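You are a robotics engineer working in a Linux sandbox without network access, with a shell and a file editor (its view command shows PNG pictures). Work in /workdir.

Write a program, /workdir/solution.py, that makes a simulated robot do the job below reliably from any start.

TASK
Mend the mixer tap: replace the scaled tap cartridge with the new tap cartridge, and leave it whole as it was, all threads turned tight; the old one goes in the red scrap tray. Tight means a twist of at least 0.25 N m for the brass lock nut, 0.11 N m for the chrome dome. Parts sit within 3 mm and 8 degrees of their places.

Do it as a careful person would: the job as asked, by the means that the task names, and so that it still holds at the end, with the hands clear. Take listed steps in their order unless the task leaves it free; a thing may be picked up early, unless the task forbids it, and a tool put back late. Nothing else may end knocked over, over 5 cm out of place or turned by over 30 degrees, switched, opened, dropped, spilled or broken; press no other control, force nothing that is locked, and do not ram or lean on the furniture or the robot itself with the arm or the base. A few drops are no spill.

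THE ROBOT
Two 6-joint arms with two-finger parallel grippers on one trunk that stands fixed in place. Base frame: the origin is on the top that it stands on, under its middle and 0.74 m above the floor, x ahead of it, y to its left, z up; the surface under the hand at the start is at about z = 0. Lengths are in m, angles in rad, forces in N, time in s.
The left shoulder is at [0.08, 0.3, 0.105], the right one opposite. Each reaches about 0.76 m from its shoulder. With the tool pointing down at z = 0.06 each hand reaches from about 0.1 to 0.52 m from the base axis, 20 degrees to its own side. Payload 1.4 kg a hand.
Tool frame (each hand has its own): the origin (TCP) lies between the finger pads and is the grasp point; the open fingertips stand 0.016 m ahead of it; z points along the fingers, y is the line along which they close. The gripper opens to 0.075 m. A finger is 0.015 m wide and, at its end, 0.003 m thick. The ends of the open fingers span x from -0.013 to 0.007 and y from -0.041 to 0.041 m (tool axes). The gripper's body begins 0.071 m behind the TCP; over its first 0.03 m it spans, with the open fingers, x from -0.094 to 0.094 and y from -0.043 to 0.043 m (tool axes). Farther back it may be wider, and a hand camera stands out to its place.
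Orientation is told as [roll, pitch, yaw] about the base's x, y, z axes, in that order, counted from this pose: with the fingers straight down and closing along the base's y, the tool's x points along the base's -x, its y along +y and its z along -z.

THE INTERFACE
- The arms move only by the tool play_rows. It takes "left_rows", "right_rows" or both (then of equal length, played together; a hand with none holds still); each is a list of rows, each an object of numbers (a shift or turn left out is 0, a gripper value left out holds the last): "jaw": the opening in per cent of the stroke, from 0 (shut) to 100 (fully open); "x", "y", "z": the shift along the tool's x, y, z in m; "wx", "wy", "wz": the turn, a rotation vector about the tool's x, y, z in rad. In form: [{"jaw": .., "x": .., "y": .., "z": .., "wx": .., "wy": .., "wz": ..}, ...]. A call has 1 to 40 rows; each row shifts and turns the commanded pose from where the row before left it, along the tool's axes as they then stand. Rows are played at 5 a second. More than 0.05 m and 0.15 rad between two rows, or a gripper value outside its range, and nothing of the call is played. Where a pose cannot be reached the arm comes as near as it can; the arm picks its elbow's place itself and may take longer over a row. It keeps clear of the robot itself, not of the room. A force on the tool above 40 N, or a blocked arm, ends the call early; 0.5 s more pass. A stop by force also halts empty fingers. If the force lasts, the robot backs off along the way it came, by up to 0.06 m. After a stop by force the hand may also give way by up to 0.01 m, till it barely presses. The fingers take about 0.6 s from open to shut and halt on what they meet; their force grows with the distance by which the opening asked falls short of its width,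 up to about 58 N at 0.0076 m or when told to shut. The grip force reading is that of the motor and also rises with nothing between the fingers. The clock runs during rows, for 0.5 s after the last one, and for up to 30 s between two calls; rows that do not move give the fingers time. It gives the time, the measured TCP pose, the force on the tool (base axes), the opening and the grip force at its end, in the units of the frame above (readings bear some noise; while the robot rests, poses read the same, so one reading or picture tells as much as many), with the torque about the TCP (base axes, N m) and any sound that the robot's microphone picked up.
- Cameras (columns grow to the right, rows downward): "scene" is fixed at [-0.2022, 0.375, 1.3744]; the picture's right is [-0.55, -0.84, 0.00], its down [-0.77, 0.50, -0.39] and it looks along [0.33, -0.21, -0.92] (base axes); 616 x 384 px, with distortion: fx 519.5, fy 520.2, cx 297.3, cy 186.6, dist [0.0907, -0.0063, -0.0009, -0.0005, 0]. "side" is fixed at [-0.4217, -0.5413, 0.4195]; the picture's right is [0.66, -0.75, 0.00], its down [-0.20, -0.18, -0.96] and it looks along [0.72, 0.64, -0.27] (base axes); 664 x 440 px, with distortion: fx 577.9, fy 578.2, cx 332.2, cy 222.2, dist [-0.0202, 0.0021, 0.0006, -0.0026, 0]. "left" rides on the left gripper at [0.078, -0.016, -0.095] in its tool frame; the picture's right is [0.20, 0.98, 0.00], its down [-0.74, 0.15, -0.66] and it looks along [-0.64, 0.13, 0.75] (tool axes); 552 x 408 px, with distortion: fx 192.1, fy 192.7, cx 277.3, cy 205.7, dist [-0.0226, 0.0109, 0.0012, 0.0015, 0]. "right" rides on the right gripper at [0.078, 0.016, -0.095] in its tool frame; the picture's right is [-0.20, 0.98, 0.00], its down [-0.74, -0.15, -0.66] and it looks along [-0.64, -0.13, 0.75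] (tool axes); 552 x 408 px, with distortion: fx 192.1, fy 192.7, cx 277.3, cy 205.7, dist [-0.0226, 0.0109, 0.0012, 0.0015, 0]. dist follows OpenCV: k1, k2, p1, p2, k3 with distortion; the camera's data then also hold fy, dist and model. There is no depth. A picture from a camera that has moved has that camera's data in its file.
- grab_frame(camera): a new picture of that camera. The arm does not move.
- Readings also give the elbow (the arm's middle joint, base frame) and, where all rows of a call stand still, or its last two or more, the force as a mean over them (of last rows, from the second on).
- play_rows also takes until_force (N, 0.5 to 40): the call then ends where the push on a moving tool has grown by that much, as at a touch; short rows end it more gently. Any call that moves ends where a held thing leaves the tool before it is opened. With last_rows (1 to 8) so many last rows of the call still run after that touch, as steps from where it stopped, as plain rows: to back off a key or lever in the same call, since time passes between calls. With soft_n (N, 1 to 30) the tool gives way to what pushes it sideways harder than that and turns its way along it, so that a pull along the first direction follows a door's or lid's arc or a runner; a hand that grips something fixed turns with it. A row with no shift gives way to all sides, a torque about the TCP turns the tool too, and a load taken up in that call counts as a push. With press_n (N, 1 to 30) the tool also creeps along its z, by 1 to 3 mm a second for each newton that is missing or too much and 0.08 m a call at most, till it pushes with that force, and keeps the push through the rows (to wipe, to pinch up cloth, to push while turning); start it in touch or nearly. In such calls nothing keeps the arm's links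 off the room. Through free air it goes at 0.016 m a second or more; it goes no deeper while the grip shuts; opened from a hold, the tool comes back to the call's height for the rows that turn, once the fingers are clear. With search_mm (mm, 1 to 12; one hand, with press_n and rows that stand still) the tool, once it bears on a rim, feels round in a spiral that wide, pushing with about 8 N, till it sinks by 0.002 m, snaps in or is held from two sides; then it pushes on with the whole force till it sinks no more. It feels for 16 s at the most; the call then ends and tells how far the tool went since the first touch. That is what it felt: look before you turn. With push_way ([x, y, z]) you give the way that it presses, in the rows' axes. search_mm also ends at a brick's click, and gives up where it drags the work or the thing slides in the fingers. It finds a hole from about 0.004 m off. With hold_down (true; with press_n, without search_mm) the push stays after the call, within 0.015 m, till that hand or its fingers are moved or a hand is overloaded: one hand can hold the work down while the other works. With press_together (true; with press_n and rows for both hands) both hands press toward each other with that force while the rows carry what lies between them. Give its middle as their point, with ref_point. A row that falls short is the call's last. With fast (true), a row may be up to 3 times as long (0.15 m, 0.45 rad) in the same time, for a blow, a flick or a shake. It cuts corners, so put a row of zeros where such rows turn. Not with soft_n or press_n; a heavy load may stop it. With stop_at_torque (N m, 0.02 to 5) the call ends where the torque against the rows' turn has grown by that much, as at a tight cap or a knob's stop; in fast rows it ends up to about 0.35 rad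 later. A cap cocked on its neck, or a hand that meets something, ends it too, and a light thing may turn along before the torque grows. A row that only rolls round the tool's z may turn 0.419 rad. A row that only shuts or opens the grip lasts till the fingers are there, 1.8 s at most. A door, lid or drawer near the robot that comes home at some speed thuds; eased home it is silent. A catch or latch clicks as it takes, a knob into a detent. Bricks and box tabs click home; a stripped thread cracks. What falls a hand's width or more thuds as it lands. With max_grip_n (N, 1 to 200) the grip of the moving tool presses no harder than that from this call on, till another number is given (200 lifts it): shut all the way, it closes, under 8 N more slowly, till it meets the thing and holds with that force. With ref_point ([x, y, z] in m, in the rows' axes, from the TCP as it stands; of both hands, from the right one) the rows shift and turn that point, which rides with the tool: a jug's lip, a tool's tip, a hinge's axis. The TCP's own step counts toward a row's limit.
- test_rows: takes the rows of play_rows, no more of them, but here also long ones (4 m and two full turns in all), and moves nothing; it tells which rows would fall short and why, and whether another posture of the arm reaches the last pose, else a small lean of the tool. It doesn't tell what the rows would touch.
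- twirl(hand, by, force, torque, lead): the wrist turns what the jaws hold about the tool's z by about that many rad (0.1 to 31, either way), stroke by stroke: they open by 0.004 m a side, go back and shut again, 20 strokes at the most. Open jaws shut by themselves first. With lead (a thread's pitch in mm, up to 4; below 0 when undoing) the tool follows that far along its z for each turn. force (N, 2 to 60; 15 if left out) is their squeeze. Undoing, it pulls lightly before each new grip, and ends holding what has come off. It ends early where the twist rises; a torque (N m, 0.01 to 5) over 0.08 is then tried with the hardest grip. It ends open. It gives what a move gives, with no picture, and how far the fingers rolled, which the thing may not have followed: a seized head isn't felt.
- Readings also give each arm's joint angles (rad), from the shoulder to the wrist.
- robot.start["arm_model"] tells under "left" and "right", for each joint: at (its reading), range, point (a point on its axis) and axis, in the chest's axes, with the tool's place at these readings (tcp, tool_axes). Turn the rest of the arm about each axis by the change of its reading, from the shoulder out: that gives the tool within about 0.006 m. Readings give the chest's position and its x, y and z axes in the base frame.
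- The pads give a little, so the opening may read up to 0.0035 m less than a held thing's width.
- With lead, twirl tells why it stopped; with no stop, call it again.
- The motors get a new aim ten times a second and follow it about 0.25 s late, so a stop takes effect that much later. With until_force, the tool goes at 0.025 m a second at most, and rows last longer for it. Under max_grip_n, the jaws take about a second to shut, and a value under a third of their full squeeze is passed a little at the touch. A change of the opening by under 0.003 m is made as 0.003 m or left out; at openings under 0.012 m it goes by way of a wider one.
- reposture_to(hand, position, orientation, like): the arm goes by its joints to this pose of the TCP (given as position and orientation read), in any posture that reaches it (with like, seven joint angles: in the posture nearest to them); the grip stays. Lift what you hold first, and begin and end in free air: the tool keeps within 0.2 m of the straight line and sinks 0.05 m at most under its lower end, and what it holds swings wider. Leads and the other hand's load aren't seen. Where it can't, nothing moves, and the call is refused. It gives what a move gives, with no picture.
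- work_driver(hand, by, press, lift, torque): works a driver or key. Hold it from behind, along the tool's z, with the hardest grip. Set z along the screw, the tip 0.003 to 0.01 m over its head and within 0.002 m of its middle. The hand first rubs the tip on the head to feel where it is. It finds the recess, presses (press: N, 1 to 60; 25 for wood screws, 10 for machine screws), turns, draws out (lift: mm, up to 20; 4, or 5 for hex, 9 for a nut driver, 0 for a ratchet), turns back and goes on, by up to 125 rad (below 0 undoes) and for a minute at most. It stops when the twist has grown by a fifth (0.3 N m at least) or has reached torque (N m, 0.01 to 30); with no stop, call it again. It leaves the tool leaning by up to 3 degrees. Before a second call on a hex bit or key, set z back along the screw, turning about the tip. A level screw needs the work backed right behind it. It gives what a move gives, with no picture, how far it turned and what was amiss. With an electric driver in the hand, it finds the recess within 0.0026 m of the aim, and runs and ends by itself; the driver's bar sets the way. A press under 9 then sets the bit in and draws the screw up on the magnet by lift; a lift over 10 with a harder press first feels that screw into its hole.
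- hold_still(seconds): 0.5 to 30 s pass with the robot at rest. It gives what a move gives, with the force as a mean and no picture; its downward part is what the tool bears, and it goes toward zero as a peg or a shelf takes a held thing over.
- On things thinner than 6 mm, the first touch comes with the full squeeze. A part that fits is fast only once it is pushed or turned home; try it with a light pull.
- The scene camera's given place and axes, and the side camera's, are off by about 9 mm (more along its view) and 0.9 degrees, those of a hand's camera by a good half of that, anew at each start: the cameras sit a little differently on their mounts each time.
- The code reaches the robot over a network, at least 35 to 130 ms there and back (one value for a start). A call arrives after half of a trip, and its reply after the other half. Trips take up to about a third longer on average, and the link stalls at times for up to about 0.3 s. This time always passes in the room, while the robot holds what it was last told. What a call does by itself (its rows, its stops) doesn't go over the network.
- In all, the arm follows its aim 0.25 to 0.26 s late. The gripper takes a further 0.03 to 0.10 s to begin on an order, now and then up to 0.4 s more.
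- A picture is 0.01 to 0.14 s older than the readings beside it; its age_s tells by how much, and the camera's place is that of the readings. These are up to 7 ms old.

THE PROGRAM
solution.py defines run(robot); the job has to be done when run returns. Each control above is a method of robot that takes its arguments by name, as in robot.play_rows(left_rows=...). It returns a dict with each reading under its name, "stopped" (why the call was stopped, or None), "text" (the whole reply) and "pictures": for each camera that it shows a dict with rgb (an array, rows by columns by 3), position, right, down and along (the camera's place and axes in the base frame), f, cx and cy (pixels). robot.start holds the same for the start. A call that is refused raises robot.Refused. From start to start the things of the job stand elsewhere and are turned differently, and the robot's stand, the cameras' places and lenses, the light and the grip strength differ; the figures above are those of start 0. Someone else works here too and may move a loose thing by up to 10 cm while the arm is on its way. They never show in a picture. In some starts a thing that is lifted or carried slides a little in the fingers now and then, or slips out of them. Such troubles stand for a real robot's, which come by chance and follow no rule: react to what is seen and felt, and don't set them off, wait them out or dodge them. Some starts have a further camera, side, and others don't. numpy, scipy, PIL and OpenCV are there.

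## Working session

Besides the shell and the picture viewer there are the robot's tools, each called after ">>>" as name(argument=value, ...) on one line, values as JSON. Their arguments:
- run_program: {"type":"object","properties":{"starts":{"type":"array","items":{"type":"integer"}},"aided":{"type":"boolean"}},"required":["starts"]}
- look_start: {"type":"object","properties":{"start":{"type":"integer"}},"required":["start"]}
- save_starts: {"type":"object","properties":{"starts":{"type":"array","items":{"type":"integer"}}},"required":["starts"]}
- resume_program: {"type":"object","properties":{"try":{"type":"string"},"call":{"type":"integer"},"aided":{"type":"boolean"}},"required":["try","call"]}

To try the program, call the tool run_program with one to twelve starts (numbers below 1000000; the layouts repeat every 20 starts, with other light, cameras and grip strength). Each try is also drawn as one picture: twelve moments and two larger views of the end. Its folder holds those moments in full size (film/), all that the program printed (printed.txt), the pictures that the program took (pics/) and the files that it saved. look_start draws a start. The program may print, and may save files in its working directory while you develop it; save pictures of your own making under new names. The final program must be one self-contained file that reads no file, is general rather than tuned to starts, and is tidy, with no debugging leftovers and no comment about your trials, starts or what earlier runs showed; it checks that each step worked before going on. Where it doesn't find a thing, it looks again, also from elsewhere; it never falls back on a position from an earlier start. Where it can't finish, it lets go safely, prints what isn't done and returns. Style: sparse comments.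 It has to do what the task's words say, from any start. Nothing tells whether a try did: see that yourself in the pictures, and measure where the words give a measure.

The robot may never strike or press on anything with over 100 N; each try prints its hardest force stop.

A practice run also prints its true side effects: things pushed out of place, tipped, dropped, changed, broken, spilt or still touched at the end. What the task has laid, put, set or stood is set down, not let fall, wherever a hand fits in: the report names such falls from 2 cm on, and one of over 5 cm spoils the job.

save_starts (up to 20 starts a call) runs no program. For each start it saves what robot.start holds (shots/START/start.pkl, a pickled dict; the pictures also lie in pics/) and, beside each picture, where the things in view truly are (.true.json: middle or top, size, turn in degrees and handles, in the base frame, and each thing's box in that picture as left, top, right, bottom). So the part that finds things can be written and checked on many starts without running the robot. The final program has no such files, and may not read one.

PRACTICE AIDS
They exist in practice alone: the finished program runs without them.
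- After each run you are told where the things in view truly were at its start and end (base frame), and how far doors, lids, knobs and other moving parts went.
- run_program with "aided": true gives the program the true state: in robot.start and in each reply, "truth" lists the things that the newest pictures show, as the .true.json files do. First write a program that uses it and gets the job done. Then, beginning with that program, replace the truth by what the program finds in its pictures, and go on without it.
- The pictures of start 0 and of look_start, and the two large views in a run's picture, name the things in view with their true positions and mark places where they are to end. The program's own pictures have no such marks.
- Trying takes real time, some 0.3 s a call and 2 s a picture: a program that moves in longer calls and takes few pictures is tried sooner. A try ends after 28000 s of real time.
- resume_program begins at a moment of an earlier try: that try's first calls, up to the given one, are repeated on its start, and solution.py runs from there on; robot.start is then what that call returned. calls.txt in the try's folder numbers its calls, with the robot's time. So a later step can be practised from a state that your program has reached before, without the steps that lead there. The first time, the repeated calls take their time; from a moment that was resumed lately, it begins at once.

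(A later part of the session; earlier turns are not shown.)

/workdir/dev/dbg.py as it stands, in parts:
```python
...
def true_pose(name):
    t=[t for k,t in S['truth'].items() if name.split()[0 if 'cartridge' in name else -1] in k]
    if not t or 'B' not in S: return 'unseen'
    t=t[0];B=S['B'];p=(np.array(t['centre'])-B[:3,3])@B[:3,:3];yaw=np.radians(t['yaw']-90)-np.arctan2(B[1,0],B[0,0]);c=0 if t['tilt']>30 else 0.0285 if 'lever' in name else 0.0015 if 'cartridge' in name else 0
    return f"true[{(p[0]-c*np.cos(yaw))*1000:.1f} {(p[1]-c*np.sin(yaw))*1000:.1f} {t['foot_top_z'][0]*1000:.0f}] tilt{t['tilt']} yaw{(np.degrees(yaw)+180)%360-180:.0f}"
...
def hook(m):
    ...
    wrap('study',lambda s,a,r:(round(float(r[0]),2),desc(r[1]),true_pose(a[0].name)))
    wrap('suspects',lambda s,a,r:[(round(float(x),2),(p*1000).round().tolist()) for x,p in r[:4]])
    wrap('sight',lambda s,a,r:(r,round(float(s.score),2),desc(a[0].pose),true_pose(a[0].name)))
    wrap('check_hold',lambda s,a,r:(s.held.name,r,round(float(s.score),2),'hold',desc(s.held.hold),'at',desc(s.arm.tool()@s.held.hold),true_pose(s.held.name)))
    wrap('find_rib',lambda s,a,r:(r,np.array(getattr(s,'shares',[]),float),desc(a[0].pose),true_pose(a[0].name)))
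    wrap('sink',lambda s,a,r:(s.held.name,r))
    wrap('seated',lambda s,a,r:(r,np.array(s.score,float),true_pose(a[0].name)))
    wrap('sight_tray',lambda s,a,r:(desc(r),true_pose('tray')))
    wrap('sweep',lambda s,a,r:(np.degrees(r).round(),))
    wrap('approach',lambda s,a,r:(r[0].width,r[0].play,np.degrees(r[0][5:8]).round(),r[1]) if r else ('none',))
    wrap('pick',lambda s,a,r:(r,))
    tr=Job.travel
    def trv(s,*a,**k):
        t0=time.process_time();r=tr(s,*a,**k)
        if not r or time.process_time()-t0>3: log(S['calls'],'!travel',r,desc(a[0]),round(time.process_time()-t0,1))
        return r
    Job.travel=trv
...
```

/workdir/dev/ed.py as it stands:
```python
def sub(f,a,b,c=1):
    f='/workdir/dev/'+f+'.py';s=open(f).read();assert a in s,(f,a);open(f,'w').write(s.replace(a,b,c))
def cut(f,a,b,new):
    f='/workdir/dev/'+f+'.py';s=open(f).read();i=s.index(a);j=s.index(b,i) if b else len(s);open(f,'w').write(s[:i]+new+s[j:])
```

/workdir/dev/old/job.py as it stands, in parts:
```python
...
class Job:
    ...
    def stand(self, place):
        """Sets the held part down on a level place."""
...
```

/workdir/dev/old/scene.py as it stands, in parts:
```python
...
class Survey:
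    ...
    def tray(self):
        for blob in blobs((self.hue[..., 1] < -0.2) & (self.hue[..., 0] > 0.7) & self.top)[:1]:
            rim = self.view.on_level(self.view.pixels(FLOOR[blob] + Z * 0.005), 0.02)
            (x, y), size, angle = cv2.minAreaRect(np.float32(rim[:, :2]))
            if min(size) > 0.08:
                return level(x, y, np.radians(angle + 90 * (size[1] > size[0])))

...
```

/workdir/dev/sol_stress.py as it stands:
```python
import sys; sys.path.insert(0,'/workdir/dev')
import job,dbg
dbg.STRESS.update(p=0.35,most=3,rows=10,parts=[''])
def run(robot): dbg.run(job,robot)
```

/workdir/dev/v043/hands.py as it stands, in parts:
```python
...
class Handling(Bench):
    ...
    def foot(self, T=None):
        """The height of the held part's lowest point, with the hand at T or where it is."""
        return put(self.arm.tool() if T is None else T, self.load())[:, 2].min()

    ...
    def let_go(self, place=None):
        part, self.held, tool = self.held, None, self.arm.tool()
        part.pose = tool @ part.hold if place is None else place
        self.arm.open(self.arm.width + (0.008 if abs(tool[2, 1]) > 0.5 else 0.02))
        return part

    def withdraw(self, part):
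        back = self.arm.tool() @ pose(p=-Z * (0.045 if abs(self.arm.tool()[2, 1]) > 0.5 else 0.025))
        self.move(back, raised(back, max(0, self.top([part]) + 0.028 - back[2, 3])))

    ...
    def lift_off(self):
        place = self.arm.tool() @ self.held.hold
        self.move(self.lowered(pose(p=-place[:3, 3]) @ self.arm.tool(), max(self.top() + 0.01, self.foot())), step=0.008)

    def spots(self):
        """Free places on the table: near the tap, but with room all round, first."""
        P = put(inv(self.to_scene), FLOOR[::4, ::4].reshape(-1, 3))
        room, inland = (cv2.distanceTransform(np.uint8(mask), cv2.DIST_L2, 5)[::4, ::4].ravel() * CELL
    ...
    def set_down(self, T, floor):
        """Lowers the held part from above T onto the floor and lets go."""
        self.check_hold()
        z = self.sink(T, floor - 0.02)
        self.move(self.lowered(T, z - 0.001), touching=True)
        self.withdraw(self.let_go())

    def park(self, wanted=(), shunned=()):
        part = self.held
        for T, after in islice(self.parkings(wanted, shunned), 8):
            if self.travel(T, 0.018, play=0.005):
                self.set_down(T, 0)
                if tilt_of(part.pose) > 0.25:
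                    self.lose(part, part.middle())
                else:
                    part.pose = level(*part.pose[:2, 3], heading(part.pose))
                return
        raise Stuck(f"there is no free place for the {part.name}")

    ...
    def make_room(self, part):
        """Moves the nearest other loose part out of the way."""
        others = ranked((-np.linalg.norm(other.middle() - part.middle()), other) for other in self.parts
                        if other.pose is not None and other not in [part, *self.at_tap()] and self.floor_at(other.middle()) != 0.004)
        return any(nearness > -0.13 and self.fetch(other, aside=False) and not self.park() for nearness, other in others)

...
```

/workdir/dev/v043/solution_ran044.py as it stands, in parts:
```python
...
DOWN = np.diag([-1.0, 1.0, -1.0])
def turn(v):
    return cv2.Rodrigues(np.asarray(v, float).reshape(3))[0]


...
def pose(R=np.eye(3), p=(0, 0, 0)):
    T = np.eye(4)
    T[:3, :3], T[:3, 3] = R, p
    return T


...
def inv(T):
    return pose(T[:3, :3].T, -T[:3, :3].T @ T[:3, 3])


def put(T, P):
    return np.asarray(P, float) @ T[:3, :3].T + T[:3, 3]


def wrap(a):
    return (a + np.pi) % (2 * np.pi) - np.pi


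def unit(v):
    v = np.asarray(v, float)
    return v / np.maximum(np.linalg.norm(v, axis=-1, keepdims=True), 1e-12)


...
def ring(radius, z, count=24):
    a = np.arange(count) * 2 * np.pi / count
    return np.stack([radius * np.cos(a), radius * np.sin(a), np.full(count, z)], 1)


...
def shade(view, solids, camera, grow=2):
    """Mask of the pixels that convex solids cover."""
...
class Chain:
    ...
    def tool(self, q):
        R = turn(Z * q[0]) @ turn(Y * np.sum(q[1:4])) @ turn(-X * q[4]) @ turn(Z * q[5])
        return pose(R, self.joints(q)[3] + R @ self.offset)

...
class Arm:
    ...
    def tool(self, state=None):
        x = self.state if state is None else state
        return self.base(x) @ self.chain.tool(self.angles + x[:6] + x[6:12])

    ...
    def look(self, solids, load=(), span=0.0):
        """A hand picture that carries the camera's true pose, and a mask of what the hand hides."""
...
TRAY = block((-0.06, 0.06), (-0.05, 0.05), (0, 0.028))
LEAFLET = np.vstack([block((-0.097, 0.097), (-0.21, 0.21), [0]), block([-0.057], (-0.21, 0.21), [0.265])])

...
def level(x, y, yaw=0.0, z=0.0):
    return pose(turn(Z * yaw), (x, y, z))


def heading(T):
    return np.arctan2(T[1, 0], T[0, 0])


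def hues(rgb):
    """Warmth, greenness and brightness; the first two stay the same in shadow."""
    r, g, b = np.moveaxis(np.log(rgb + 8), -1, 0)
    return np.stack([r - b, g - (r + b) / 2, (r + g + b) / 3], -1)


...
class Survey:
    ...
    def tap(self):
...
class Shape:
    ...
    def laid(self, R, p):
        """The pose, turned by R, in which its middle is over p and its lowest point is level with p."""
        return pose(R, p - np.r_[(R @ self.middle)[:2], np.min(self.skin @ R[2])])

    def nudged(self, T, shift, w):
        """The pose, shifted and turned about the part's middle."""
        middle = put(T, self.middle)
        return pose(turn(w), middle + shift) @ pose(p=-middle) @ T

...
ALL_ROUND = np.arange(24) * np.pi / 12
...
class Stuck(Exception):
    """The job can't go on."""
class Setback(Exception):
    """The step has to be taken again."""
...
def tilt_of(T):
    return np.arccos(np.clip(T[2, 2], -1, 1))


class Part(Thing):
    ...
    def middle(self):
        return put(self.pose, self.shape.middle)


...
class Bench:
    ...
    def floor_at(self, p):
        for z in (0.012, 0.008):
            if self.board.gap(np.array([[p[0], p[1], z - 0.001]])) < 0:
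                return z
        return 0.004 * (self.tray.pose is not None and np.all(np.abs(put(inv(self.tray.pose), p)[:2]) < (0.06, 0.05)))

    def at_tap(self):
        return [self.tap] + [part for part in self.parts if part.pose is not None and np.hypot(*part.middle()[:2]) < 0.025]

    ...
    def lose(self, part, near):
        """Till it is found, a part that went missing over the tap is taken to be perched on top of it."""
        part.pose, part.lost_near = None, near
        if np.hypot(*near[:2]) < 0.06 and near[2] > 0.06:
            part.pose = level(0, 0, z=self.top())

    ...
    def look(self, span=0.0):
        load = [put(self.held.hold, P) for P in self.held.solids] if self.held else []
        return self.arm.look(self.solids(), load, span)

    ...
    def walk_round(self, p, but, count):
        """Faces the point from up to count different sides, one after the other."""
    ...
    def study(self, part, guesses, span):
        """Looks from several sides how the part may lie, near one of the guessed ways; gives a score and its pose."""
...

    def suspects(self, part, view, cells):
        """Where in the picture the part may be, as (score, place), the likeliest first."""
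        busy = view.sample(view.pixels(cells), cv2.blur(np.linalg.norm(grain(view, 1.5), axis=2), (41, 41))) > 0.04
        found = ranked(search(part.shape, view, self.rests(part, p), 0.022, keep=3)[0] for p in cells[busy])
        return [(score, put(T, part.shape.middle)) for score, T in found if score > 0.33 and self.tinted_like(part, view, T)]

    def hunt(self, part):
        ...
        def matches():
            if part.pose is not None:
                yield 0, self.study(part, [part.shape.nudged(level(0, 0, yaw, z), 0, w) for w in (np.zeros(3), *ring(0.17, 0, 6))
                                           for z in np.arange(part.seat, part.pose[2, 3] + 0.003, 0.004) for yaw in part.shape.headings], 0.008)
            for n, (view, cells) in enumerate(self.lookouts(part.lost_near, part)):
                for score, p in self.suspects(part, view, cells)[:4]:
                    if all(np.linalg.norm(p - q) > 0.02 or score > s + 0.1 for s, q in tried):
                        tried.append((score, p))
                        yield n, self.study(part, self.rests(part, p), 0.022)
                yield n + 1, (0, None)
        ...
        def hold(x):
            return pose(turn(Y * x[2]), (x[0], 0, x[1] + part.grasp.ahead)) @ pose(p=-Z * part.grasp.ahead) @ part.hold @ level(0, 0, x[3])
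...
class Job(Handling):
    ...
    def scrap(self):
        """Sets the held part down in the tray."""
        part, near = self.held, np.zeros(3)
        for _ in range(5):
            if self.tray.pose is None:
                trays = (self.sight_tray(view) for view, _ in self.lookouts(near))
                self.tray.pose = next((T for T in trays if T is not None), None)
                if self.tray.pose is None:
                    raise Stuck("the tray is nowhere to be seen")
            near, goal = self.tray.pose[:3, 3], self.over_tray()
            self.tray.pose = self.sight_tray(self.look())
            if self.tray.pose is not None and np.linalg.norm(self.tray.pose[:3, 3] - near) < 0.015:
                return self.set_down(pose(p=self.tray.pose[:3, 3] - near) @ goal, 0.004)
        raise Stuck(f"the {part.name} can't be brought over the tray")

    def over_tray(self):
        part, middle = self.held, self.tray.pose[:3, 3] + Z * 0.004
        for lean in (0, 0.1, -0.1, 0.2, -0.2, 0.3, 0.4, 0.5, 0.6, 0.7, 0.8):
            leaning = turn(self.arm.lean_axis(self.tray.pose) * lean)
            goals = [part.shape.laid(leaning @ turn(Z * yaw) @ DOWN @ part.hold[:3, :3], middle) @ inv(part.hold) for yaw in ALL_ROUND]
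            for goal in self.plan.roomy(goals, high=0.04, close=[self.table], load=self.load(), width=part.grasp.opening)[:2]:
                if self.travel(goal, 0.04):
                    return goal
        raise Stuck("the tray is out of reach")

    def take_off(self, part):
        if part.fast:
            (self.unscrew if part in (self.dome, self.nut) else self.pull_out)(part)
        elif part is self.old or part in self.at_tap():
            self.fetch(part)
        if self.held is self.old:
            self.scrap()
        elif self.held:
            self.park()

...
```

View /tmp/o.png

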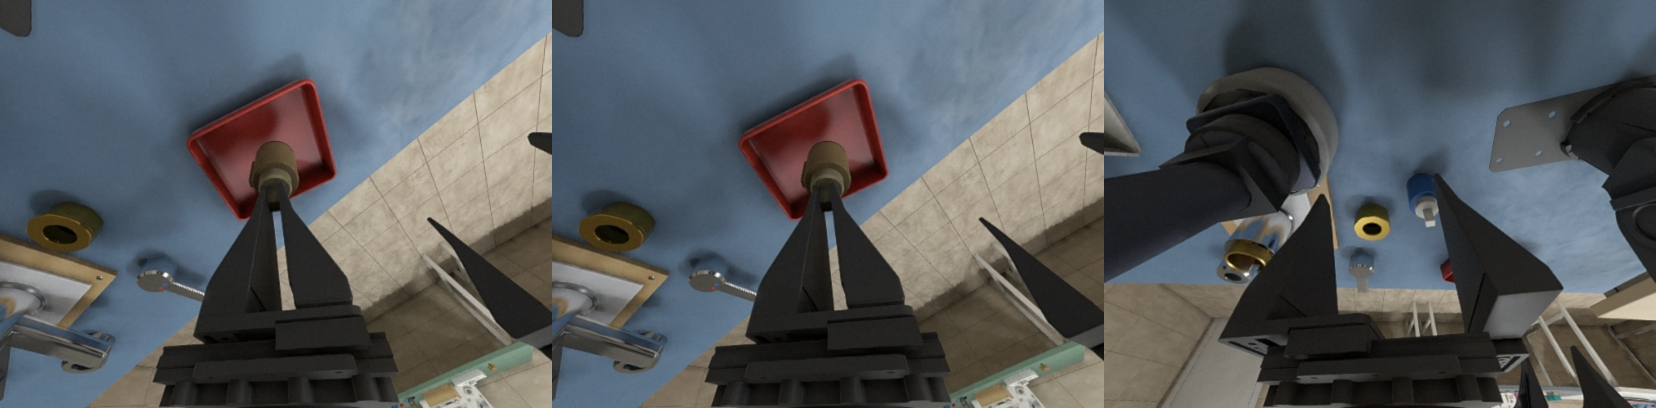

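```bash
cd /workdir/dev; cat > /tmp/e.py <<'EOF'
from ed import *
sub('job',"""                return self.set_down(pose(p=self.tray.pose[:3, 3] - near) @ goal, 0.004)
        raise Stuck(f"the {part.name} can't be brought over the tray")
""","""                break
        else:
            raise Stuck(f"the {part.name} can't be brought over the tray")
        self.set_down(pose(p=self.tray.pose[:3, 3] - near) @ goal, TRAY_FLOOR)
        if not (self.tray_filled() or any(self.tray_filled() for _ in self.walk_round(near + Z * 0.03, [part], 2))):
            self.lose(part, near)
            raise Setback(f"the {part.name} isn't in the tray")

    def tray_filled(self):
        view = self.look()
        hue = hues(view.smooth[shade(view, [put(self.tray.pose, TRAY * [0.8, 0.8, 1])], view.pose, 0) > view.hidden])
        self.score = np.sum((hue[:, 0] > 0.2) & (hue[:, 1] > -0.04))  #DEV
        return np.sum((hue[:, 0] > 0.2) & (hue[:, 1] > -0.04)) > 200
""")
sub('job',"""            goals = [part.shape.laid(leaning @ turn(Z * yaw) @ DOWN @ part.hold[:3, :3], middle) @ inv(part.hold) for yaw in ALL_ROUND]
""","""            goals = [part.shape.laid(leaning @ turn(Z * yaw) @ DOWN @ part.hold[:3, :3], p) @ inv(part.hold) for yaw in ALL_ROUND]
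""")
sub('job',"""        part, middle = self.held, self.tray.pose[:3, 3] + Z * 0.004
        for lean in (0, 0.1, -0.1, 0.2, -0.2, 0.3, 0.4, 0.5, 0.6, 0.7, 0.8):
""","""        part, middle = self.held, self.tray.pose[:3, 3] + Z * TRAY_FLOOR
        nearer = middle + 0.018 * unit((self.arm.foot() - middle) * [1, 1, 0])
        for p, lean in [(middle, 0)] + [(nearer if lean >= 0 else middle, lean) for lean in sorted(np.arange(-2, 9) / 10, key=abs)]:
""")
sub('job',"        elif part is self.old or part in self.at_tap():","        elif part in self.at_tap() or part is self.old and self.floor_at(part.middle()) != TRAY_FLOOR:")
sub('scene',"LEAFLET =","TRAY_FLOOR = 0.004\nLEAFLET =")
sub('bench',"        return 0.004 * (self.tray.pose","        return TRAY_FLOOR * (self.tray.pose")
sub('hands',"self.floor_at(other.middle()) != 0.004)","self.floor_at(other.middle()) != TRAY_FLOOR)")
sub('hands','''        """Lowers the held part from above T onto the floor and lets go."""
''','''        """Lowers the held part from above T onto the floor and lets go; True if it was upright enough to stand."""
''')
sub('hands',"""        self.withdraw(self.let_go())

    def park""","""        place = self.arm.tool() @ self.held.hold
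        stands = tilt_of(place) < 0.25
        self.withdraw(self.let_go(level(*place[:2, 3], heading(place), floor) if stands else place))
        return stands

    def park""")
sub('hands',"""                self.set_down(T, 0)
                if tilt_of(part.pose) > 0.25:
                    self.lose(part, part.middle())
                else:
                    part.pose = level(*part.pose[:2, 3], heading(part.pose))
                return
""","""                if not self.set_down(T, 0):
                    self.lose(part, part.middle())
                return
""")
sub('dbg',"    wrap('sweep',","    wrap('tray_filled',lambda s,a,r:(r,s.score,true_pose('scaled cartridge')))\n    wrap('sweep',")
EOF
PYTHONPATH=. python /tmp/e.py; python -c "import job"; grep -n "def withdraw" -A4 hands.py
```

```text
45:    def withdraw(self, part):
46-        back = self.arm.tool() @ pose(p=-Z * (0.045 if abs(self.arm.tool()[2, 1]) > 0.5 else 0.025))
47-        self.move(back, raised(back, max(0, self.top([part]) + 0.028 - back[2, 3])))
48-
49-    def comes_off(self):
```

```bash
cd /workdir; cp dev/sol_stress.py solution.py
```

```text
(no output)
```

>>> run_program(starts=[281,280,282,283,284,285,287,289,292,294,296,298], aided=true)

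```text
start 281: the program ran to its end; ended at 948 s after 732 calls; force stops 0; side effects: none; picture: runs/045_start281/film.png
truly, at the start (base frame, m): new tap cartridge middle [0.047, 0.111, 0.032], turned 89.0 degrees; chrome dome middle [0.099, -0.075, 0.085], turned 75.0 degrees; tap lever middle [0.126, -0.082, 0.117], turned 75.0 degrees; red scrap tray top [0.277, 0.217, 0.004], turned -124.0 degrees; red scrap tray middle [0.277, 0.217, 0.014], turned 56.0 degrees
truly, at the end (base frame, m): new tap cartridge middle [0.1, -0.075, 0.088], turned 75.0 degrees; chrome dome middle [0.099, -0.075, 0.085], turned -175.0 degrees; tap lever middle [0.127, -0.082, 0.117], turned 77.0 degrees; scaled tap cartridge middle [0.273, 0.2, 0.036], turned 60.0 degrees; red scrap tray top [0.277, 0.217, 0.004], turned -124.0 degrees; red scrap tray middle [0.277, 0.217, 0.014], turned 56.0 degrees

start 280: the program ran to its end; ended at 1255 s after 712 calls; force stops 0; side effects: none; picture: runs/045_start280/film.png
truly, at the start (base frame, m): new tap cartridge middle [0.077, -0.149, 0.032], turned -18.0 degrees; chrome dome middle [0.186, 0.114, 0.085], turned -101.0 degrees; tap lever middle [0.158, 0.119, 0.117], turned -101.0 degrees; red scrap tray top [0.218, -0.092, 0.004], turned 112.0 degrees; leaflet middle [0.456, 0.233, 0.133], turned -112.0 degrees; red scrap tray middle [0.218, -0.092, 0.014], turned -68.0 degrees
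truly, at the end (base frame, m): chrome dome middle [0.186, 0.114, 0.085], turned 38.0 degrees; tap lever middle [0.158, 0.119, 0.117], turned -101.0 degrees; scaled tap cartridge middle [0.219, -0.091, 0.036], turned -56.0 degrees; red scrap tray top [0.218, -0.092, 0.004], turned 112.0 degrees; leaflet middle [0.456, 0.233, 0.133], turned -112.0 degrees; red scrap tray middle [0.218, -0.092, 0.014], turned -68.0 degrees

start 282: the program ran to its end; ended at 902 s after 332 calls; force stops 0; side effects: none; picture: runs/045_start282/film.png
truly, at the start (base frame, m): new tap cartridge middle [0.11, 0.105, 0.032], turned 4.0 degrees; chrome dome middle [0.12, -0.147, 0.085], turned 75.0 degrees; tap lever middle [0.147, -0.155, 0.117], turned 75.0 degrees; red scrap tray top [0.209, 0.061, 0.004], turned -108.0 degrees; red scrap tray middle [0.209, 0.061, 0.014], turned 72.0 degrees
truly, at the end (base frame, m): 
Stopped because the dome is nowhere to be seen. Not done: unscrew the dome; unscrew the lock nut; put the scaled cartridge in the tray; put the new cartridge in; tighten the lock nut; tighten the dome; press the lever on; move the hand clear.

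start 283: the program ran to its end; ended at 1528 s after 857 calls; force stops 0; side effects: none; picture: runs/045_start283/film.png
truly, at the start (base frame, m): new tap cartridge middle [0.074, 0.13, 0.032], turned 8.0 degrees; chrome dome middle [0.138, -0.005, 0.085], turned 59.0 degrees; tap lever middle [0.162, -0.02, 0.117], turned 59.0 degrees; red scrap tray top [0.287, 0.112, 0.004], turned -135.0 degrees; red scrap tray middle [0.287, 0.112, 0.014], turned 45.0 degrees
truly, at the end (base frame, m): new tap cartridge middle [0.139, -0.006, 0.088], turned 60.0 degrees; chrome dome middle [0.138, -0.005, 0.085], turned -57.0 degrees; tap lever middle [0.163, -0.019, 0.117], turned 61.0 degrees; scaled tap cartridge middle [0.28, 0.142, 0.02], turned 102.0 degrees; red scrap tray top [0.269, 0.138, 0.004], turned -133.0 degrees; red scrap tray middle [0.269, 0.138, 0.014], turned 47.0 degrees

start 284: the program ran to its end; ended at 131 s after 74 calls; force stops 0; side effects: ut tap dome on the floor; picture: runs/045_start284/film.png
truly, at the start (base frame, m): new tap cartridge middle [0.193, 0.011, 0.032], turned -155.0 degrees; chrome dome middle [0.228, -0.162, 0.085], turned 91.0 degrees; tap lever middle [0.256, -0.161, 0.117], turned 91.0 degrees; red scrap tray top [0.246, 0.133, 0.004], turned -109.0 degrees; red scrap tray middle [0.246, 0.133, 0.014], turned 71.0 degrees
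truly, at the end (base frame, m): new tap cartridge middle [0.193, 0.011, 0.032], turned -155.0 degrees; brass lock nut middle [0.228, -0.162, 0.084], turned 91.0 degrees; chrome dome middle [1.41, -2.133, -0.713], turned -119.0 degrees; tap lever middle [0.276, -0.303, 0.014], turned -1.0 degrees; scaled tap cartridge middle [0.229, -0.162, 0.088], turned 91.0 degrees; red scrap tray top [0.246, 0.133, 0.004], turned -109.0 degrees; red scrap tray middle [0.246, 0.133, 0.014], turned 71.0 degrees

start 285: the program ran to its end; ended at 2198 s after 1099 calls; force stops 0; side effects: none; picture: runs/045_start285/film.png
truly, at the start (base frame, m): new tap cartridge middle [0.074, -0.058, 0.032], turned 132.0 degrees; chrome dome middle [0.172, -0.195, 0.085], turned 89.0 degrees; tap lever middle [0.201, -0.196, 0.117], turned 89.0 degrees; red scrap tray top [0.212, 0.009, 0.004], turned 113.0 degrees; red scrap tray middle [0.212, 0.009, 0.014], turned -67.0 degrees
truly, at the end (base frame, m): new tap cartridge middle [0.173, -0.195, 0.088], turned 89.0 degrees; chrome dome middle [0.172, -0.195, 0.085], turned 128.0 degrees; tap lever middle [0.201, -0.195, 0.117], turned 90.0 degrees; scaled tap cartridge middle [0.213, 0.008, 0.036], turned 104.0 degrees; red scrap tray top [0.212, 0.009, 0.004], turned 113.0 degrees; red scrap tray middle [0.212, 0.009, 0.014], turned -67.0 degrees

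start 287: the program ran to its end; ended at 973 s after 698 calls; force stops 0; side effects: none; picture: runs/045_start287/film.png
truly, at the start (base frame, m): new tap cartridge middle [0.08, 0.147, 0.032], turned -145.0 degrees; chrome dome middle [0.113, -0.061, 0.085], turned 84.0 degrees; tap lever middle [0.142, -0.063, 0.117], turned 84.0 degrees; red scrap tray top [0.192, 0.129, 0.004], turned -119.0 degrees; red scrap tray middle [0.192, 0.129, 0.014], turned 61.0 degrees
truly, at the end (base frame, m): new tap cartridge middle [0.115, -0.061, 0.088], turned 85.0 degrees; chrome dome middle [0.113, -0.061, 0.085], turned 81.0 degrees; tap lever middle [0.142, -0.064, 0.117], turned 84.0 degrees; scaled tap cartridge middle [0.194, 0.134, 0.036], turned 84.0 degrees; red scrap tray top [0.192, 0.129, 0.004], turned -119.0 degrees; red scrap tray middle [0.192, 0.129, 0.014], turned 61.0 degrees

start 289: the program ran to its end; ended at 1267 s after 761 calls; force stops 0; side effects: none; picture: runs/045_start289/film.png
truly, at the start (base frame, m): new tap cartridge middle [0.148, -0.023, 0.032], turned 97.0 degrees; chrome dome middle [0.135, 0.114, 0.085], turned -79.0 degrees; tap lever middle [0.107, 0.108, 0.117], turned -79.0 degrees; red scrap tray top [0.12, -0.137, 0.004], turned 84.0 degrees; leaflet middle [0.401, 0.302, 0.133], turned -93.0 degrees; red scrap tray middle [0.12, -0.137, 0.014], turned -96.0 degrees
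truly, at the end (base frame, m): new tap cartridge middle [0.134, 0.113, 0.088], turned -79.0 degrees; chrome dome middle [0.135, 0.114, 0.085], turned -25.0 degrees; tap lever middle [0.107, 0.108, 0.117], turned -78.0 degrees; scaled tap cartridge middle [0.118, -0.138, 0.036], turned -94.0 degrees; red scrap tray top [0.122, -0.141, 0.004], turned 83.0 degrees; leaflet middle [0.401, 0.302, 0.133], turned -93.0 degrees; red scrap tray middle [0.122, -0.141, 0.014], turned -97.0 degrees

start 292: the program ran to its end; ended at 625 s after 262 calls; force stops 0; side effects: none; picture: runs/045_start292/film.png
truly, at the start (base frame, m): new tap cartridge middle [0.212, -0.051, 0.032], turned -1.0 degrees; chrome dome middle [0.069, -0.108, 0.085], turned 51.0 degrees; tap lever middle [0.091, -0.126, 0.117], turned 51.0 degrees; red scrap tray top [0.34, 0.107, 0.004], turned -130.0 degrees; red scrap tray middle [0.34, 0.107, 0.014], turned 50.0 degrees
truly, at the end (base frame, m): new tap cartridge middle [0.212, -0.051, 0.032], turned -1.0 degrees; brass lock nut middle [0.297, 0.0, 0.012], turned 35.0 degrees; chrome dome middle [0.219, -0.183, 0.017], turned -92.0 degrees; tap lever middle [0.18, 0.039, 0.014], turned 102.0 degrees; scaled tap cartridge middle [0.083, -0.118, 0.097], turned 124.0 degrees; red scrap tray top [0.34, 0.107, 0.004], turned -130.0 degrees; red scrap tray middle [0.34, 0.107, 0.014], turned 50.0 degrees
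Stopped because the scaled cartridge is nowhere to be seen. Not done: put the scaled cartridge in the tray; put the new cartridge in; tighten the lock nut; tighten the dome; press the lever on; move the hand clear.

start 294: the program ran to its end; ended at 968 s after 694 calls; force stops 0; side effects: none; picture: runs/045_start294/film.png
truly, at the start (base frame, m): new tap cartridge middle [0.023, -0.168, 0.032], turned -54.0 degrees; chrome dome middle [0.127, -0.148, 0.085], turned 94.0 degrees; tap lever middle [0.156, -0.146, 0.117], turned 94.0 degrees; red scrap tray top [0.161, 0.089, 0.004], turned -114.0 degrees; red scrap tray middle [0.161, 0.089, 0.014], turned 66.0 degrees
truly, at the end (base frame, m): new tap cartridge middle [0.129, -0.148, 0.088], turned 95.0 degrees; chrome dome middle [0.127, -0.148, 0.085], turned 107.0 degrees; tap lever middle [0.156, -0.147, 0.117], turned 94.0 degrees; scaled tap cartridge middle [0.163, 0.085, 0.036], turned 80.0 degrees; red scrap tray top [0.161, 0.089, 0.004], turned -114.0 degrees; red scrap tray middle [0.161, 0.089, 0.014], turned 66.0 degrees; leaflet middle [-0.17, -0.348, 0.133], turned 81.0 degrees

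start 296: the program ran to its end; ended at 675 s after 348 calls; force stops 0; side effects: ut tap nut on the floor; picture: runs/045_start296/film.png
truly, at the start (base frame, m): new tap cartridge middle [0.074, 0.144, 0.032], turned -130.0 degrees; chrome dome middle [0.033, -0.111, 0.085], turned 59.0 degrees; tap lever middle [0.058, -0.126, 0.117], turned 59.0 degrees; red scrap tray top [0.243, 0.03, 0.004], turned -91.0 degrees; red scrap tray middle [0.243, 0.03, 0.014], turned 89.0 degrees
truly, at the end (base frame, m): 
Stopped because the lock nut is nowhere to be seen. Not done: unscrew the lock nut; put the scaled cartridge in the tray; put the new cartridge in; tighten the lock nut; tighten the dome; press the lever on; move the hand clear.

start 298: the program ran to its end; ended at 1181 s after 467 calls; force stops 0; side effects: ut tap worn was dropped, not set down; picture: runs/045_start298/film.png
truly, at the start (base frame, m): new tap cartridge middle [0.128, -0.111, 0.032], turned -107.0 degrees; chrome dome middle [0.181, 0.104, 0.085], turned -102.0 degrees; tap lever middle [0.153, 0.11, 0.117], turned -102.0 degrees; red scrap tray top [0.249, -0.192, 0.004], turned 62.0 degrees; leaflet middle [0.48, 0.172, 0.133], turned -111.0 degrees; red scrap tray middle [0.249, -0.192, 0.014], turned -118.0 degrees
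truly, at the end (base frame, m): new tap cartridge middle [0.128, -0.111, 0.032], turned -107.0 degrees; brass lock nut middle [0.138, -0.014, 0.012], turned -110.0 degrees; chrome dome middle [0.272, 0.341, 0.017], turned -58.0 degrees; tap lever middle [0.227, 0.237, 0.014], turned -106.0 degrees; scaled tap cartridge middle [0.122, 0.023, 0.02], turned -78.0 degrees; red scrap tray top [0.249, -0.192, 0.004], turned 62.0 degrees; red scrap tray middle [0.249, -0.192, 0.014], turned -118.0 degrees
```

```bash
cd /workdir; dev/so 045; grep -h tray_filled runs/045_*/log.txt | cut -c1-60
```

```text
--- 045_start280 710 == END t1252.5 cpu207
68 !!FELL p[-0.2 2.5 153.7] 1 true[0 0 71] tilt0 yaw-2
69 !!SETBACK the dome slipped
79 -> hunt dome true[0 0 71] tilt0 yaw-2
99 !!FELL p[-0.6 -2.3 153] 3 true[-9.8 8.3 68] tilt36 yaw-3
267 -> hunt dome true[-9.8 8.3 68] tilt36 yaw-3
339 !!FELL p[0.5 0.5 146.3] 9 true[36 -122.4 0] tilt180 yaw109
340 !!SETBACK the lock nut slipped
353 -> hunt lock nut true[36 -122.4 0] tilt180 yaw109
457 -> hunt lock nut true[-55.9 -247.2 -7] tilt90 yaw90
--- 045_start281 730 == END t945.9 cpu58
186 !!FELL p[0.8 -1.4 147.2] 2 true[2.4 -1.4 71] tilt15 yaw6
187 !!SETBACK the lock nut slipped
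197 -> hunt lock nut true[2.4 -1.4 71] tilt15 yaw6
214 !!FELL p[3.2 -0.9 147] 0 true[0 0 76] tilt0 yaw7
225 -> hunt lock nut true[0 0 76] tilt0 yaw7
246 !!FELL p[-3.6 -0.5 149.7] 5 true[-10.5 93.5 -1] tilt166 yaw174
269 -> hunt lock nut true[-10.5 93.5 -1] tilt166 yaw174
340 -> approach lock nut 0.048 0.013 [45 17 0] 0.0326
354 -> pick lock nut False
367 -> hunt lock nut true[-10.5 93.5 -1] tilt167 yaw174
418 -> hunt lock nut true[9.6 192 -9] tilt90 yaw1
--- 045_start282 330 == END t899.5 cpu364
25 !!FELL p[-2.9 -0.4 145.9] 8 true[25.4 45.4 13] tilt0 yaw-15
26 !!SETBACK the lever slipped
127 -> hunt lever true[25.4 45.4 13] tilt0 yaw-15
161 !!FELL p[2.2 0.5 154.5] 5 unseen
162 !!SETBACK the dome slipped
--- 045_start283 855 == END t1525.5 cpu355
149 !!FELL p[0.6 -1.9 157.3] 0 true[4.3 5.8 66] tilt17 yaw3
150 !!SETBACK the scaled slipped
288 -> hunt scaled true[4.3 5.8 66] tilt17 yaw3
316 !!FELL p[5.5 2.4 157.5] 7 true[147.2 137.5 -7] tilt90 yaw-167
348 -> hunt scaled true[147.2 137.5 -7] tilt90 yaw-167
354 -> approach scaled 0.0095 0.013 [270 -17 0] 0.0358
375 !!FELL p[172.7 140.5 47.9] 6 true[145.2 140.9 -5] tilt90 yaw-169
398 -> hunt scaled true[145.2 140.9 -5] tilt90 yaw-169
404 -> approach scaled 0.0095 0.013 [270 -17 0] 0.0375
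695 -> hunt lever true[-124.9 221.1 0] tilt0 yaw76
717 -> pick lever False
773 -> approach lever 0.0176 0.013 [0 34 0] 0.03
--- 045_start284 73 == END t120.1 cpu5
72 !!FELL p[3.1 -1.6 154.2] 5 true[1063.4 -1706.8 -740] tilt90 yaw-166
73 !!CUT
--- 045_start285 1097 == END t2195.5 cpu377
69 !!FELL p[3.8 -0.7 153.6] 0 true[0 0 71] tilt0 yaw-134
70 !!SETBACK the dome slipped
80 -> hunt dome true[0 0 71] tilt0 yaw-134
104 !!FELL p[-0.2 -4.6 153.1] 5 true[8.8 10.2 73] tilt36 yaw-132
325 -> hunt dome true[8.8 10.2 73] tilt36 yaw-132
342 -> pick dome False
574 -> hunt dome true[5 0.1 77] tilt17 yaw-137
742 -> hunt new true[-143 52.5 0] tilt0 yaw46
762 stop row 1: the held thing left the tool
763 !!SETBACK the new slipped
776 -> hunt new true[-142 51.5 0] tilt0 yaw45
799 !!FELL p[-143.4 50.5 83.6] 4 true[-132.8 45.6 0] tilt0 yaw50
813 -> hunt new true[-132.8 45.6 0] tilt0 yaw50
--- 045_start287 696 == END t970.8 cpu108
24 !!FELL p[-2.9 -0.5 145.4] 5 true[119.5 -261.2 0] tilt0 yaw-35
25 !!SETBACK the lever slipped
44 -> hunt lever true[119.5 -261.2 0] tilt0 yaw-35
91 !!FELL p[1.2 -3 153.8] 0 true[0 0 71] tilt0 yaw47
92 !!SETBACK the dome slipped
144 -> hunt dome true[0 0 71] tilt0 yaw47
173 !!FELL p[2.2 -1 153.9] 0 true[0 0 71] tilt0 yaw39
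184 -> hunt dome true[0 0 71] tilt0 yaw39
544 -> pick dome False
556 -> hunt dome true[53.9 -121 0] tilt0 yaw-9
--- 045_start289 759 == END t1264.5 cpu281
25 !!FELL p[-2.8 0 146.2] 4 true[105.2 137.5 0] tilt180 yaw-127
26 !!SETBACK the lever slipped
122 -> hunt lever true[105.2 137.5 0] tilt180 yaw-127
281 !!FELL p[20.6 139.9 82.6] 8 true[-10.8 180.4 -9] tilt90 yaw120
282 !!SETBACK the new slipped
295 -> hunt new true[-10.8 180.4 -9] tilt90 yaw120
301 -> approach new 0.0365 0.013 [270 0 17] 0.0322
334 -> hunt new true[-102.9 -183.7 -9] tilt90 yaw-119
425 !!FELL p[-117.3 -74.8 35.2] 5 true[-115.5 -70.2 0] tilt0 yaw-54
426 !!SETBACK the lock nut slipped
439 -> hunt lock nut true[-115.5 -70.2 0] tilt0 yaw-54
633 -> approach lever 0.0176 0.013 [0 17 0] 0.0367
643 !!REFUSED reposture_to it found no way there; nothing moved
678 -> hunt lever true[-86.5 142.1 0] tilt180 yaw-30
721 -> hunt lever true[-33.5 165.8 0] tilt0 yaw-96
--- 045_start292 260 == END t622.4 cpu134
65 !!FELL p[147.2 57.9 167.6] 9 true[163.8 36.1 0] tilt0 yaw-143
66 !!SETBACK the dome slipped
79 -> hunt dome true[163.8 36.1 0] tilt0 yaw-143
156 !!FELL p[-1.1 1.4 153.6] 1 true[-2.4 -16.1 65] tilt63 yaw18
157 !!SETBACK the scaled slipped
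--- 045_start294 692 == END t965.5 cpu78
128 !!FELL p[2.3 0.3 147.3] 0 true[-3.1 -0.8 71] tilt17 yaw142
129 !!SETBACK the lock nut slipped
139 -> hunt lock nut true[-3.1 -0.8 71] tilt17 yaw142
159 !!FELL p[56.8 -278.7 159.6] 0 true[106 -333.2 0] tilt0 yaw37
173 -> hunt lock nut true[106 -333.2 0] tilt0 yaw37
264 stop row 1: the held thing left the tool
265 !!SETBACK the new slipped
278 -> hunt new true[-2.6 -329 0] tilt0 yaw61
301 !!FELL p[-11 -329.6 84.4] 1 true[8.5 -329.8 0] tilt0 yaw68
315 -> hunt new true[8.5 -329.8 0] tilt0 yaw68
335 !!SETBACK the arm finds no way to the tap with the new
351 -> hunt new true[7 -336.7 0] tilt0 yaw65
371 stop row 13: the held thing left the tool
385 -> hunt new true[44.2 -340.4 0] tilt0 yaw81
645 !!SETBACK the lever doesn't go on
--- 045_start296 346 == END t672.5 cpu106
21 stop row 13: the held thing left the tool
22 !!SETBACK the lever slipped
35 -> hunt lever true[15.6 214.7 0] tilt180 yaw-74
244 !!FELL p[150.4 -285.8 135.7] 5 unseen
245 !!SETBACK the lock nut slipped
--- 045_start298 466 == END t1172.9 cpu425
138 !!FELL p[-1.7 -0.8 152.5] 7 true[39.3 89.1 -8] tilt100 yaw35
139 !!SETBACK the scaled slipped
266 -> hunt scaled p[16.5 70 28.9] tilt[48.7 39.2]> yaw-87.8 unseen
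272 -> approach scaled 0.0095 0.013 [90 0 -17] 0.0451
276 -> pick scaled False
409 -> hunt scaled p[15.7 70.2 28.3] tilt[50.3 37]> yaw-80.7 unseen
413 -> approach scaled 0.0365 0.013 [270 -34 -17] 0.0404
466 !!CUT
378 scrap/tray_filled LOOK 154 p[-75.1, 196.8, 99.5] tilt[-0
378 -> tray_filled True 1032 true[-72.6 193.9 4] tilt0 yaw45
295 scrap/tray_filled LOOK 60 p[94.6, 296.8, 99.6] tilt[1.7,
295 -> tray_filled True 1422 true[95.4 311.1 4] tilt0 yaw-15
426 scrap/tray_filled LOOK 0 p[87.9, 204.5, 80.4] tilt[0.4, 
426 -> tray_filled True 2592 true[60.6 190.4 -5] tilt90 yaw4
726 scrap/tray_filled LOOK 0 p[39.4, 202.1, 96.9] tilt[-0.3,
726 -> tray_filled True 1550 true[36.0 203.3 4] tilt0 yaw15
310 scrap/tray_filled LOOK 102 p[61.4, 198.3, 94.3] tilt[0.2
310 -> tray_filled True 1448 true[58.7 202.4 4] tilt0 yaw0
244 scrap/tray_filled LOOK 80 p[64.3, 245.2, 96.3] tilt[0.0,
244 -> tray_filled True 1351 true[63.5 240.4 4] tilt0 yaw-14
198 scrap/tray_filled LOOK 144 p[54.8, 233.0, 101.2] tilt[0.
198 -> tray_filled True 1375 true[50.7 230.3 4] tilt0 yaw-14
```

```bash
cd /workdir/dev; cat > /tmp/e.py <<'EOF'
from ed import *
sub('bench',"""                yield 0, self.study(part, [part.shape.nudged(level(0, 0, yaw, z), 0, w) for w in (np.zeros(3), *ring(0.17, 0, 6))
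                                           for z in np.arange(part.seat, part.pose[2, 3] + 0.003, 0.004) for yaw in part.shape.headings], 0.008)
""","""                yield 0, self.study(part, self.perches(part, [np.zeros(3), *ring(0.17, 0, 6)]), 0.008)
                if part is not self.lever:
                    yield 0, self.study(part, self.perches(part, np.vstack([ring(tilt, 0, 14) for tilt in (0.35, 0.63, 0.9, 1.15)])), 0.016)
""")
sub('bench',"""    def suspects(self""","""    def perches(self, part, tilts):
        \"\"\"The ways in which the part can sit loose on the tap.\"\"\"
        return [part.shape.nudged(level(0, 0, yaw, z), 0, w) for w in tilts for yaw in part.shape.headings
                for z in np.arange(part.seat, part.pose[2, 3] + 0.003, 0.004)]

    def suspects(self""")
EOF
PYTHONPATH=. python /tmp/e.py; ls ../runs/045_start292/*.pk | tail -4; for r in 280 283 285 292 298 282; do echo $r; grep -E "== hunt|-> study" ../runs/045_start$r/log.txt | grep -A2 "== hunt" | grep study | cut -c1-140 | head -6; done;  ./res 045_start292 157
```

```text
../runs/045_start292/job_0138_pull_out.pk
../runs/045_start292/job_0151_scrap.pk
../runs/045_start292/job_0157_hunt.pk
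../runs/045_start292/job_0258_give_up.pk
280
79 -> study dome 0.56 p[-1.1, 0.0, 70.0] tilt[0.0, 0.0]^ yaw11.5 true[0.0 0.0 71] tilt0 yaw-2
110 -> study dome 0.4 p[-5.6, 3.2, 68.0] tilt[0.0, 0.0]^ yaw-1.4 true[-9.8 8.3 68] tilt36 yaw-3
116 -> study dome 0.29 p[-57.3, -16.1, 32.8] tilt[-85.2, 1.4]> yaw-136.5 true[-9.8 8.3 68] tilt36 yaw-3
353 -> study lock nut 0.66 p[36.4, -123.6, 25.6] tilt[0.0, -0.0] yaw-172.8 true[36.0 -122.4 0] tilt180 yaw109
457 -> study lock nut 0.75 p[-58.8, -235.4, 22.6] tilt[0.0, -90.0]> yaw-0.0 true[-55.9 -247.2 -7] tilt90 yaw90
283
160 -> study scaled cartridge 0.38 p[3.9, 0.4, 66.3] tilt[1.7, 9.6]^ yaw20.1 true[4.3 5.8 66] tilt17 yaw3
169 -> study scaled cartridge 0.0 p[-0.9, -121.2, -3.0] tilt[0.1, -2.3]^ yaw7.4 true[4.3 5.8 66] tilt17 yaw3
330 -> study scaled cartridge 0.49 p[119.3, 128.9, 14.2] tilt[79.7, 10.1]> yaw-90.0 true[147.2 137.5 -7] tilt90 yaw-167
345 -> study scaled cartridge 0.45 p[117.9, 129.5, 15.2] tilt[79.7, 10.1]> yaw-90.0 true[147.2 137.5 -7] tilt90 yaw-167
389 -> study scaled cartridge 0.48 p[115.9, 132.2, 15.6] tilt[81.4, 7.7]> yaw-138.3 true[145.2 140.9 -5] tilt90 yaw-169
686 -> study lever 0.0 p[31.9, 154.4, 20.6] tilt[-74.0, 13.1]> yaw-171.0 true[-124.9 221.1 0] tilt0 yaw76
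285
80 -> study dome 0.56 p[1.0, 0.0, 70.0] tilt[0.0, 0.0]^ yaw2.9 true[0.0 0.0 71] tilt0 yaw-134
115 -> study dome 0.37 p[4.1, 4.4, 71.1] tilt[-3.7, -4.9]^ yaw1.4 true[8.8 10.2 73] tilt36 yaw-132
121 -> study dome 0.23 p[-30.6, -63.6, 34.0] tilt[2.4, 87.6]> yaw177.6 true[8.8 10.2 73] tilt36 yaw-132
351 -> study dome 0.38 p[-1.1, -0.4, 68.2] tilt[8.0, 5.5]^ yaw4.7 true[8.8 10.2 73] tilt36 yaw-132
363 -> study dome 0.0 p[29.9, 167.9, 27.7] tilt[-69.0, -19.9]> yaw90.0 true[8.8 10.2 73] tilt36 yaw-132
574 -> study dome 0.63 p[-0.8, -0.4, 88.6] tilt[16.0, 1.8]^ yaw-10.5 true[5.0 0.1 77] tilt17 yaw-137
292
79 -> study dome 0.72 p[163.0, 36.4, 0.0] tilt[0.0, 0.0]^ yaw8.6 true[163.8 36.1 0] tilt0 yaw-143
161 -> study scaled cartridge 0.22 p[-6.9, -6.8, 56.3] tilt[1.6, -9.6]^ yaw9.2 true[-2.4 -16.1 65] tilt63 yaw18
177 -> study scaled cartridge 0.2 p[-30.2, -54.2, 23.5] tilt[-87.5, 2.5]> yaw-92.5 true[-2.4 -16.1 65] tilt63 yaw18
298
152 -> study scaled cartridge 0.43 p[16.5, 70.0, 28.9] tilt[48.7, 39.2]> yaw-87.8 true[39.3 89.1 -8] tilt100 yaw35
289 -> study scaled cartridge 0.45 p[15.7, 70.2, 28.3] tilt[50.3, 37.0]> yaw-80.7 true[39.1 90.1 -8] tilt100 yaw33
304 -> study scaled cartridge 0.43 p[16.3, 71.0, 28.9] tilt[50.3, 37.6]> yaw-90.0 true[39.1 90.1 -8] tilt100 yaw33
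435 -> study scaled cartridge 0.42 p[16.8, 75.3, 30.2] tilt[52.4, 30.9]> yaw-50.0 true[40.9 91.5 -14] tilt108 yaw24
282
42 -> study lever 0.38 p[26.0, 44.8, 12.0] tilt[0.0, 0.0]^ yaw-14.6 true[25.4 45.4 13] tilt0 yaw-15
51 -> study lever 0.0 p[91.1, 190.1, 18.1] tilt[-78.3, 1.5]> yaw-140.6 true[25.4 45.4 13] tilt0 yaw-15
172 -> study dome 0.0 p[3.1, 0.9, 59.0] tilt[-4.6, -0.1]^ yaw1.4 unseen
181 -> study dome 0.29 p[65.2, 45.0, 21.7] tilt[9.8, 79.6]> yaw-83.2 unseen
/workdir/runs/045_start292/job_0157_hunt.pk
```

>>> resume_program(try="045_start292", call=157, aided=true)

```text
start 292: the program crashed; ended at 636 s after 118 calls; force stops 0; side effects: none; picture: runs/046_start292/film.png
truly, at the start (base frame, m): new tap cartridge middle [0.212, -0.051, 0.032], turned -1.0 degrees; chrome dome middle [0.069, -0.108, 0.085], turned 51.0 degrees; tap lever middle [0.091, -0.126, 0.117], turned 51.0 degrees; red scrap tray top [0.34, 0.107, 0.004], turned -130.0 degrees; red scrap tray middle [0.34, 0.107, 0.014], turned 50.0 degrees
truly, at the end (base frame, m): new tap cartridge middle [0.212, -0.051, 0.032], turned -1.0 degrees; brass lock nut middle [0.297, 0.0, 0.012], turned 35.0 degrees; chrome dome middle [0.219, -0.183, 0.017], turned -92.0 degrees; tap lever middle [0.18, 0.039, 0.014], turned 102.0 degrees; scaled tap cartridge middle [0.057, -0.119, 0.098], turned 69.0 degrees; red scrap tray top [0.34, 0.107, 0.004], turned -130.0 degrees; red scrap tray middle [0.34, 0.107, 0.014], turned 50.0 degrees
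Traceback (most recent call last):
  File "solution.py", line 9, in run
    dbg.guarded(go)
    ~~~~~~~~~~~^^^^
  File "/workdir/dev/dbg.py", line 95, in guarded
    try: f(*a)
         ~^^^^
  File "solution.py", line 8, in go
    dbg.rest(j)
    ~~~~~~~~^^^
  File "/workdir/dev/dbg.py", line 106, in rest
    for i in range(j.done,min(stop,len(job.STEPS))): j.done=i;j.attempt(job.STEPS[i][1])
                                                              ~~~~~~~~~^^^^^^^^^^^^^^^^^
  File "/workdir/dev/dbg.py", line 68, in w
    r=f(s,*a,**k)
  File "/workdir/dev/job.py", line 262, in attempt
    self.recover()
    ~~~~~~~~~~~~^^
  File "/workdir/dev/job.py", line 255, in recover
    self.hunt(part)
    ~~~~~~~~~^^^^^^
  File "/workdir/dev/dbg.py", line 68, in w
    r=f(s,*a,**k)
  File "/workdir/dev/bench.py", line 350, in hunt
    raise Stuck(f"the {part.name} is nowhere to be seen")
bench.Stuck: the scaled cartridge is nowhere to be seen
```

```bash
cd /workdir; grep -E "==|-> (approach|pick|hunt|study|tray_f)|!!" runs/046_start292/log.txt | cut -c1-170 | head -30; dev/res 045_start285 105 'dbg.rest(j,3)'
```

```text
157 == attempt t278.6 cpu0
157 == hunt scaled cartridge t278.6 cpu0
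161 -> study scaled cartridge 0.25 p[-5.8, -7.8, 57.3] tilt[1.0, -9.7]^ yaw6.0 true[-2.4 -16.1 65] tilt63 yaw18
170 -> study scaled cartridge 0.35 p[-6.7, 1.8, 70.8] tilt[-2.5, -47.4]^ yaw-4.4 true[-2.4 -16.1 65] tilt63 yaw18
178 -> study scaled cartridge 0.0 p[-9.3, -57.8, 23.0] tilt[-6.9, -71.6]> yaw149.8 true[-2.4 -16.1 65] tilt63 yaw18
199 -> study scaled cartridge 0.0 p[-44.5, 77.3, 26.5] tilt[-64.9, -25.1]> yaw-64.9 true[-2.4 -16.1 65] tilt63 yaw18
!!CRASH Traceback (most recent call last):
275 == END t636.2 cpu117
/workdir/runs/045_start285/job_0105_hunt.pk
```

>>> resume_program(try="045_start285", call=105, aided=true)

```text
start 285: the program ran to its end; ended at 255 s after 46 calls; force stops 0; side effects: none; picture: runs/047_start285/film.png
truly, at the start (base frame, m): new tap cartridge middle [0.074, -0.058, 0.032], turned 132.0 degrees; chrome dome middle [0.172, -0.195, 0.085], turned 89.0 degrees; tap lever middle [0.201, -0.196, 0.117], turned 89.0 degrees; red scrap tray top [0.212, 0.009, 0.004], turned 113.0 degrees; red scrap tray middle [0.212, 0.009, 0.014], turned -67.0 degrees
truly, at the end (base frame, m): new tap cartridge middle [0.074, -0.058, 0.032], turned 132.0 degrees; brass lock nut middle [0.172, -0.195, 0.084], turned 89.0 degrees; chrome dome middle [0.284, -0.072, 0.017], turned 10.0 degrees; tap lever middle [0.287, -0.333, 0.014], turned 29.0 degrees; scaled tap cartridge middle [0.174, -0.195, 0.088], turned 89.0 degrees; red scrap tray top [0.212, 0.009, 0.004], turned 113.0 degrees; red scrap tray middle [0.212, 0.009, 0.014], turned -67.0 degrees
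```

```bash
cd /workdir; grep -E "==|-> (approach|pick|hunt|study|tray_f|check_hold)|!!" runs/047_start285/log.txt | cut -c1-170 | head -30
```

```text
105 == attempt t180.7 cpu0
105 == hunt dome t180.7 cpu0
115 -> study dome 0.38 p[2.1, 5.2, 70.0] tilt[-0.1, -4.6]^ yaw-5.7 true[8.8 10.2 73] tilt36 yaw-132
125 -> study dome 0.57 p[2.0, 1.4, 90.9] tilt[21.0, 27.9]^ yaw-6.6 true[8.8 10.2 73] tilt36 yaw-132
125 -> hunt dome p[2.0, 1.4, 90.9] tilt[21.0, 27.9]^ yaw-6.6 true[8.8 10.2 73] tilt36 yaw-132
125 == fetch dome t223.0 cpu11
130 -> approach dome 0.054 0.026 [90.0, 0.0, 0.0] 0.0505
141 -> pick dome True
142 -> check_hold dome False 0.5 hold p[3.8, 0.1, 18.9] tilt[-41.2, -0.4] yaw79.1 at p[0.3, 3.1, 143.7] tilt[10.9, 38.8]^ yaw-4.9 true[4.8 14.1 126] tilt34 yaw-125
142 == park t241.0 cpu12
145 -> check_hold dome False 0.53 hold p[3.8, 0.1, 18.8] tilt[-41.2, -0.4] yaw79.1 at p[117.6, 124.2, 18.0] tilt[-0.9, 0.9]^ yaw37.6 true[117.9 123.1 17] tilt7 yaw-82
151 == END t254.7 cpu12
```

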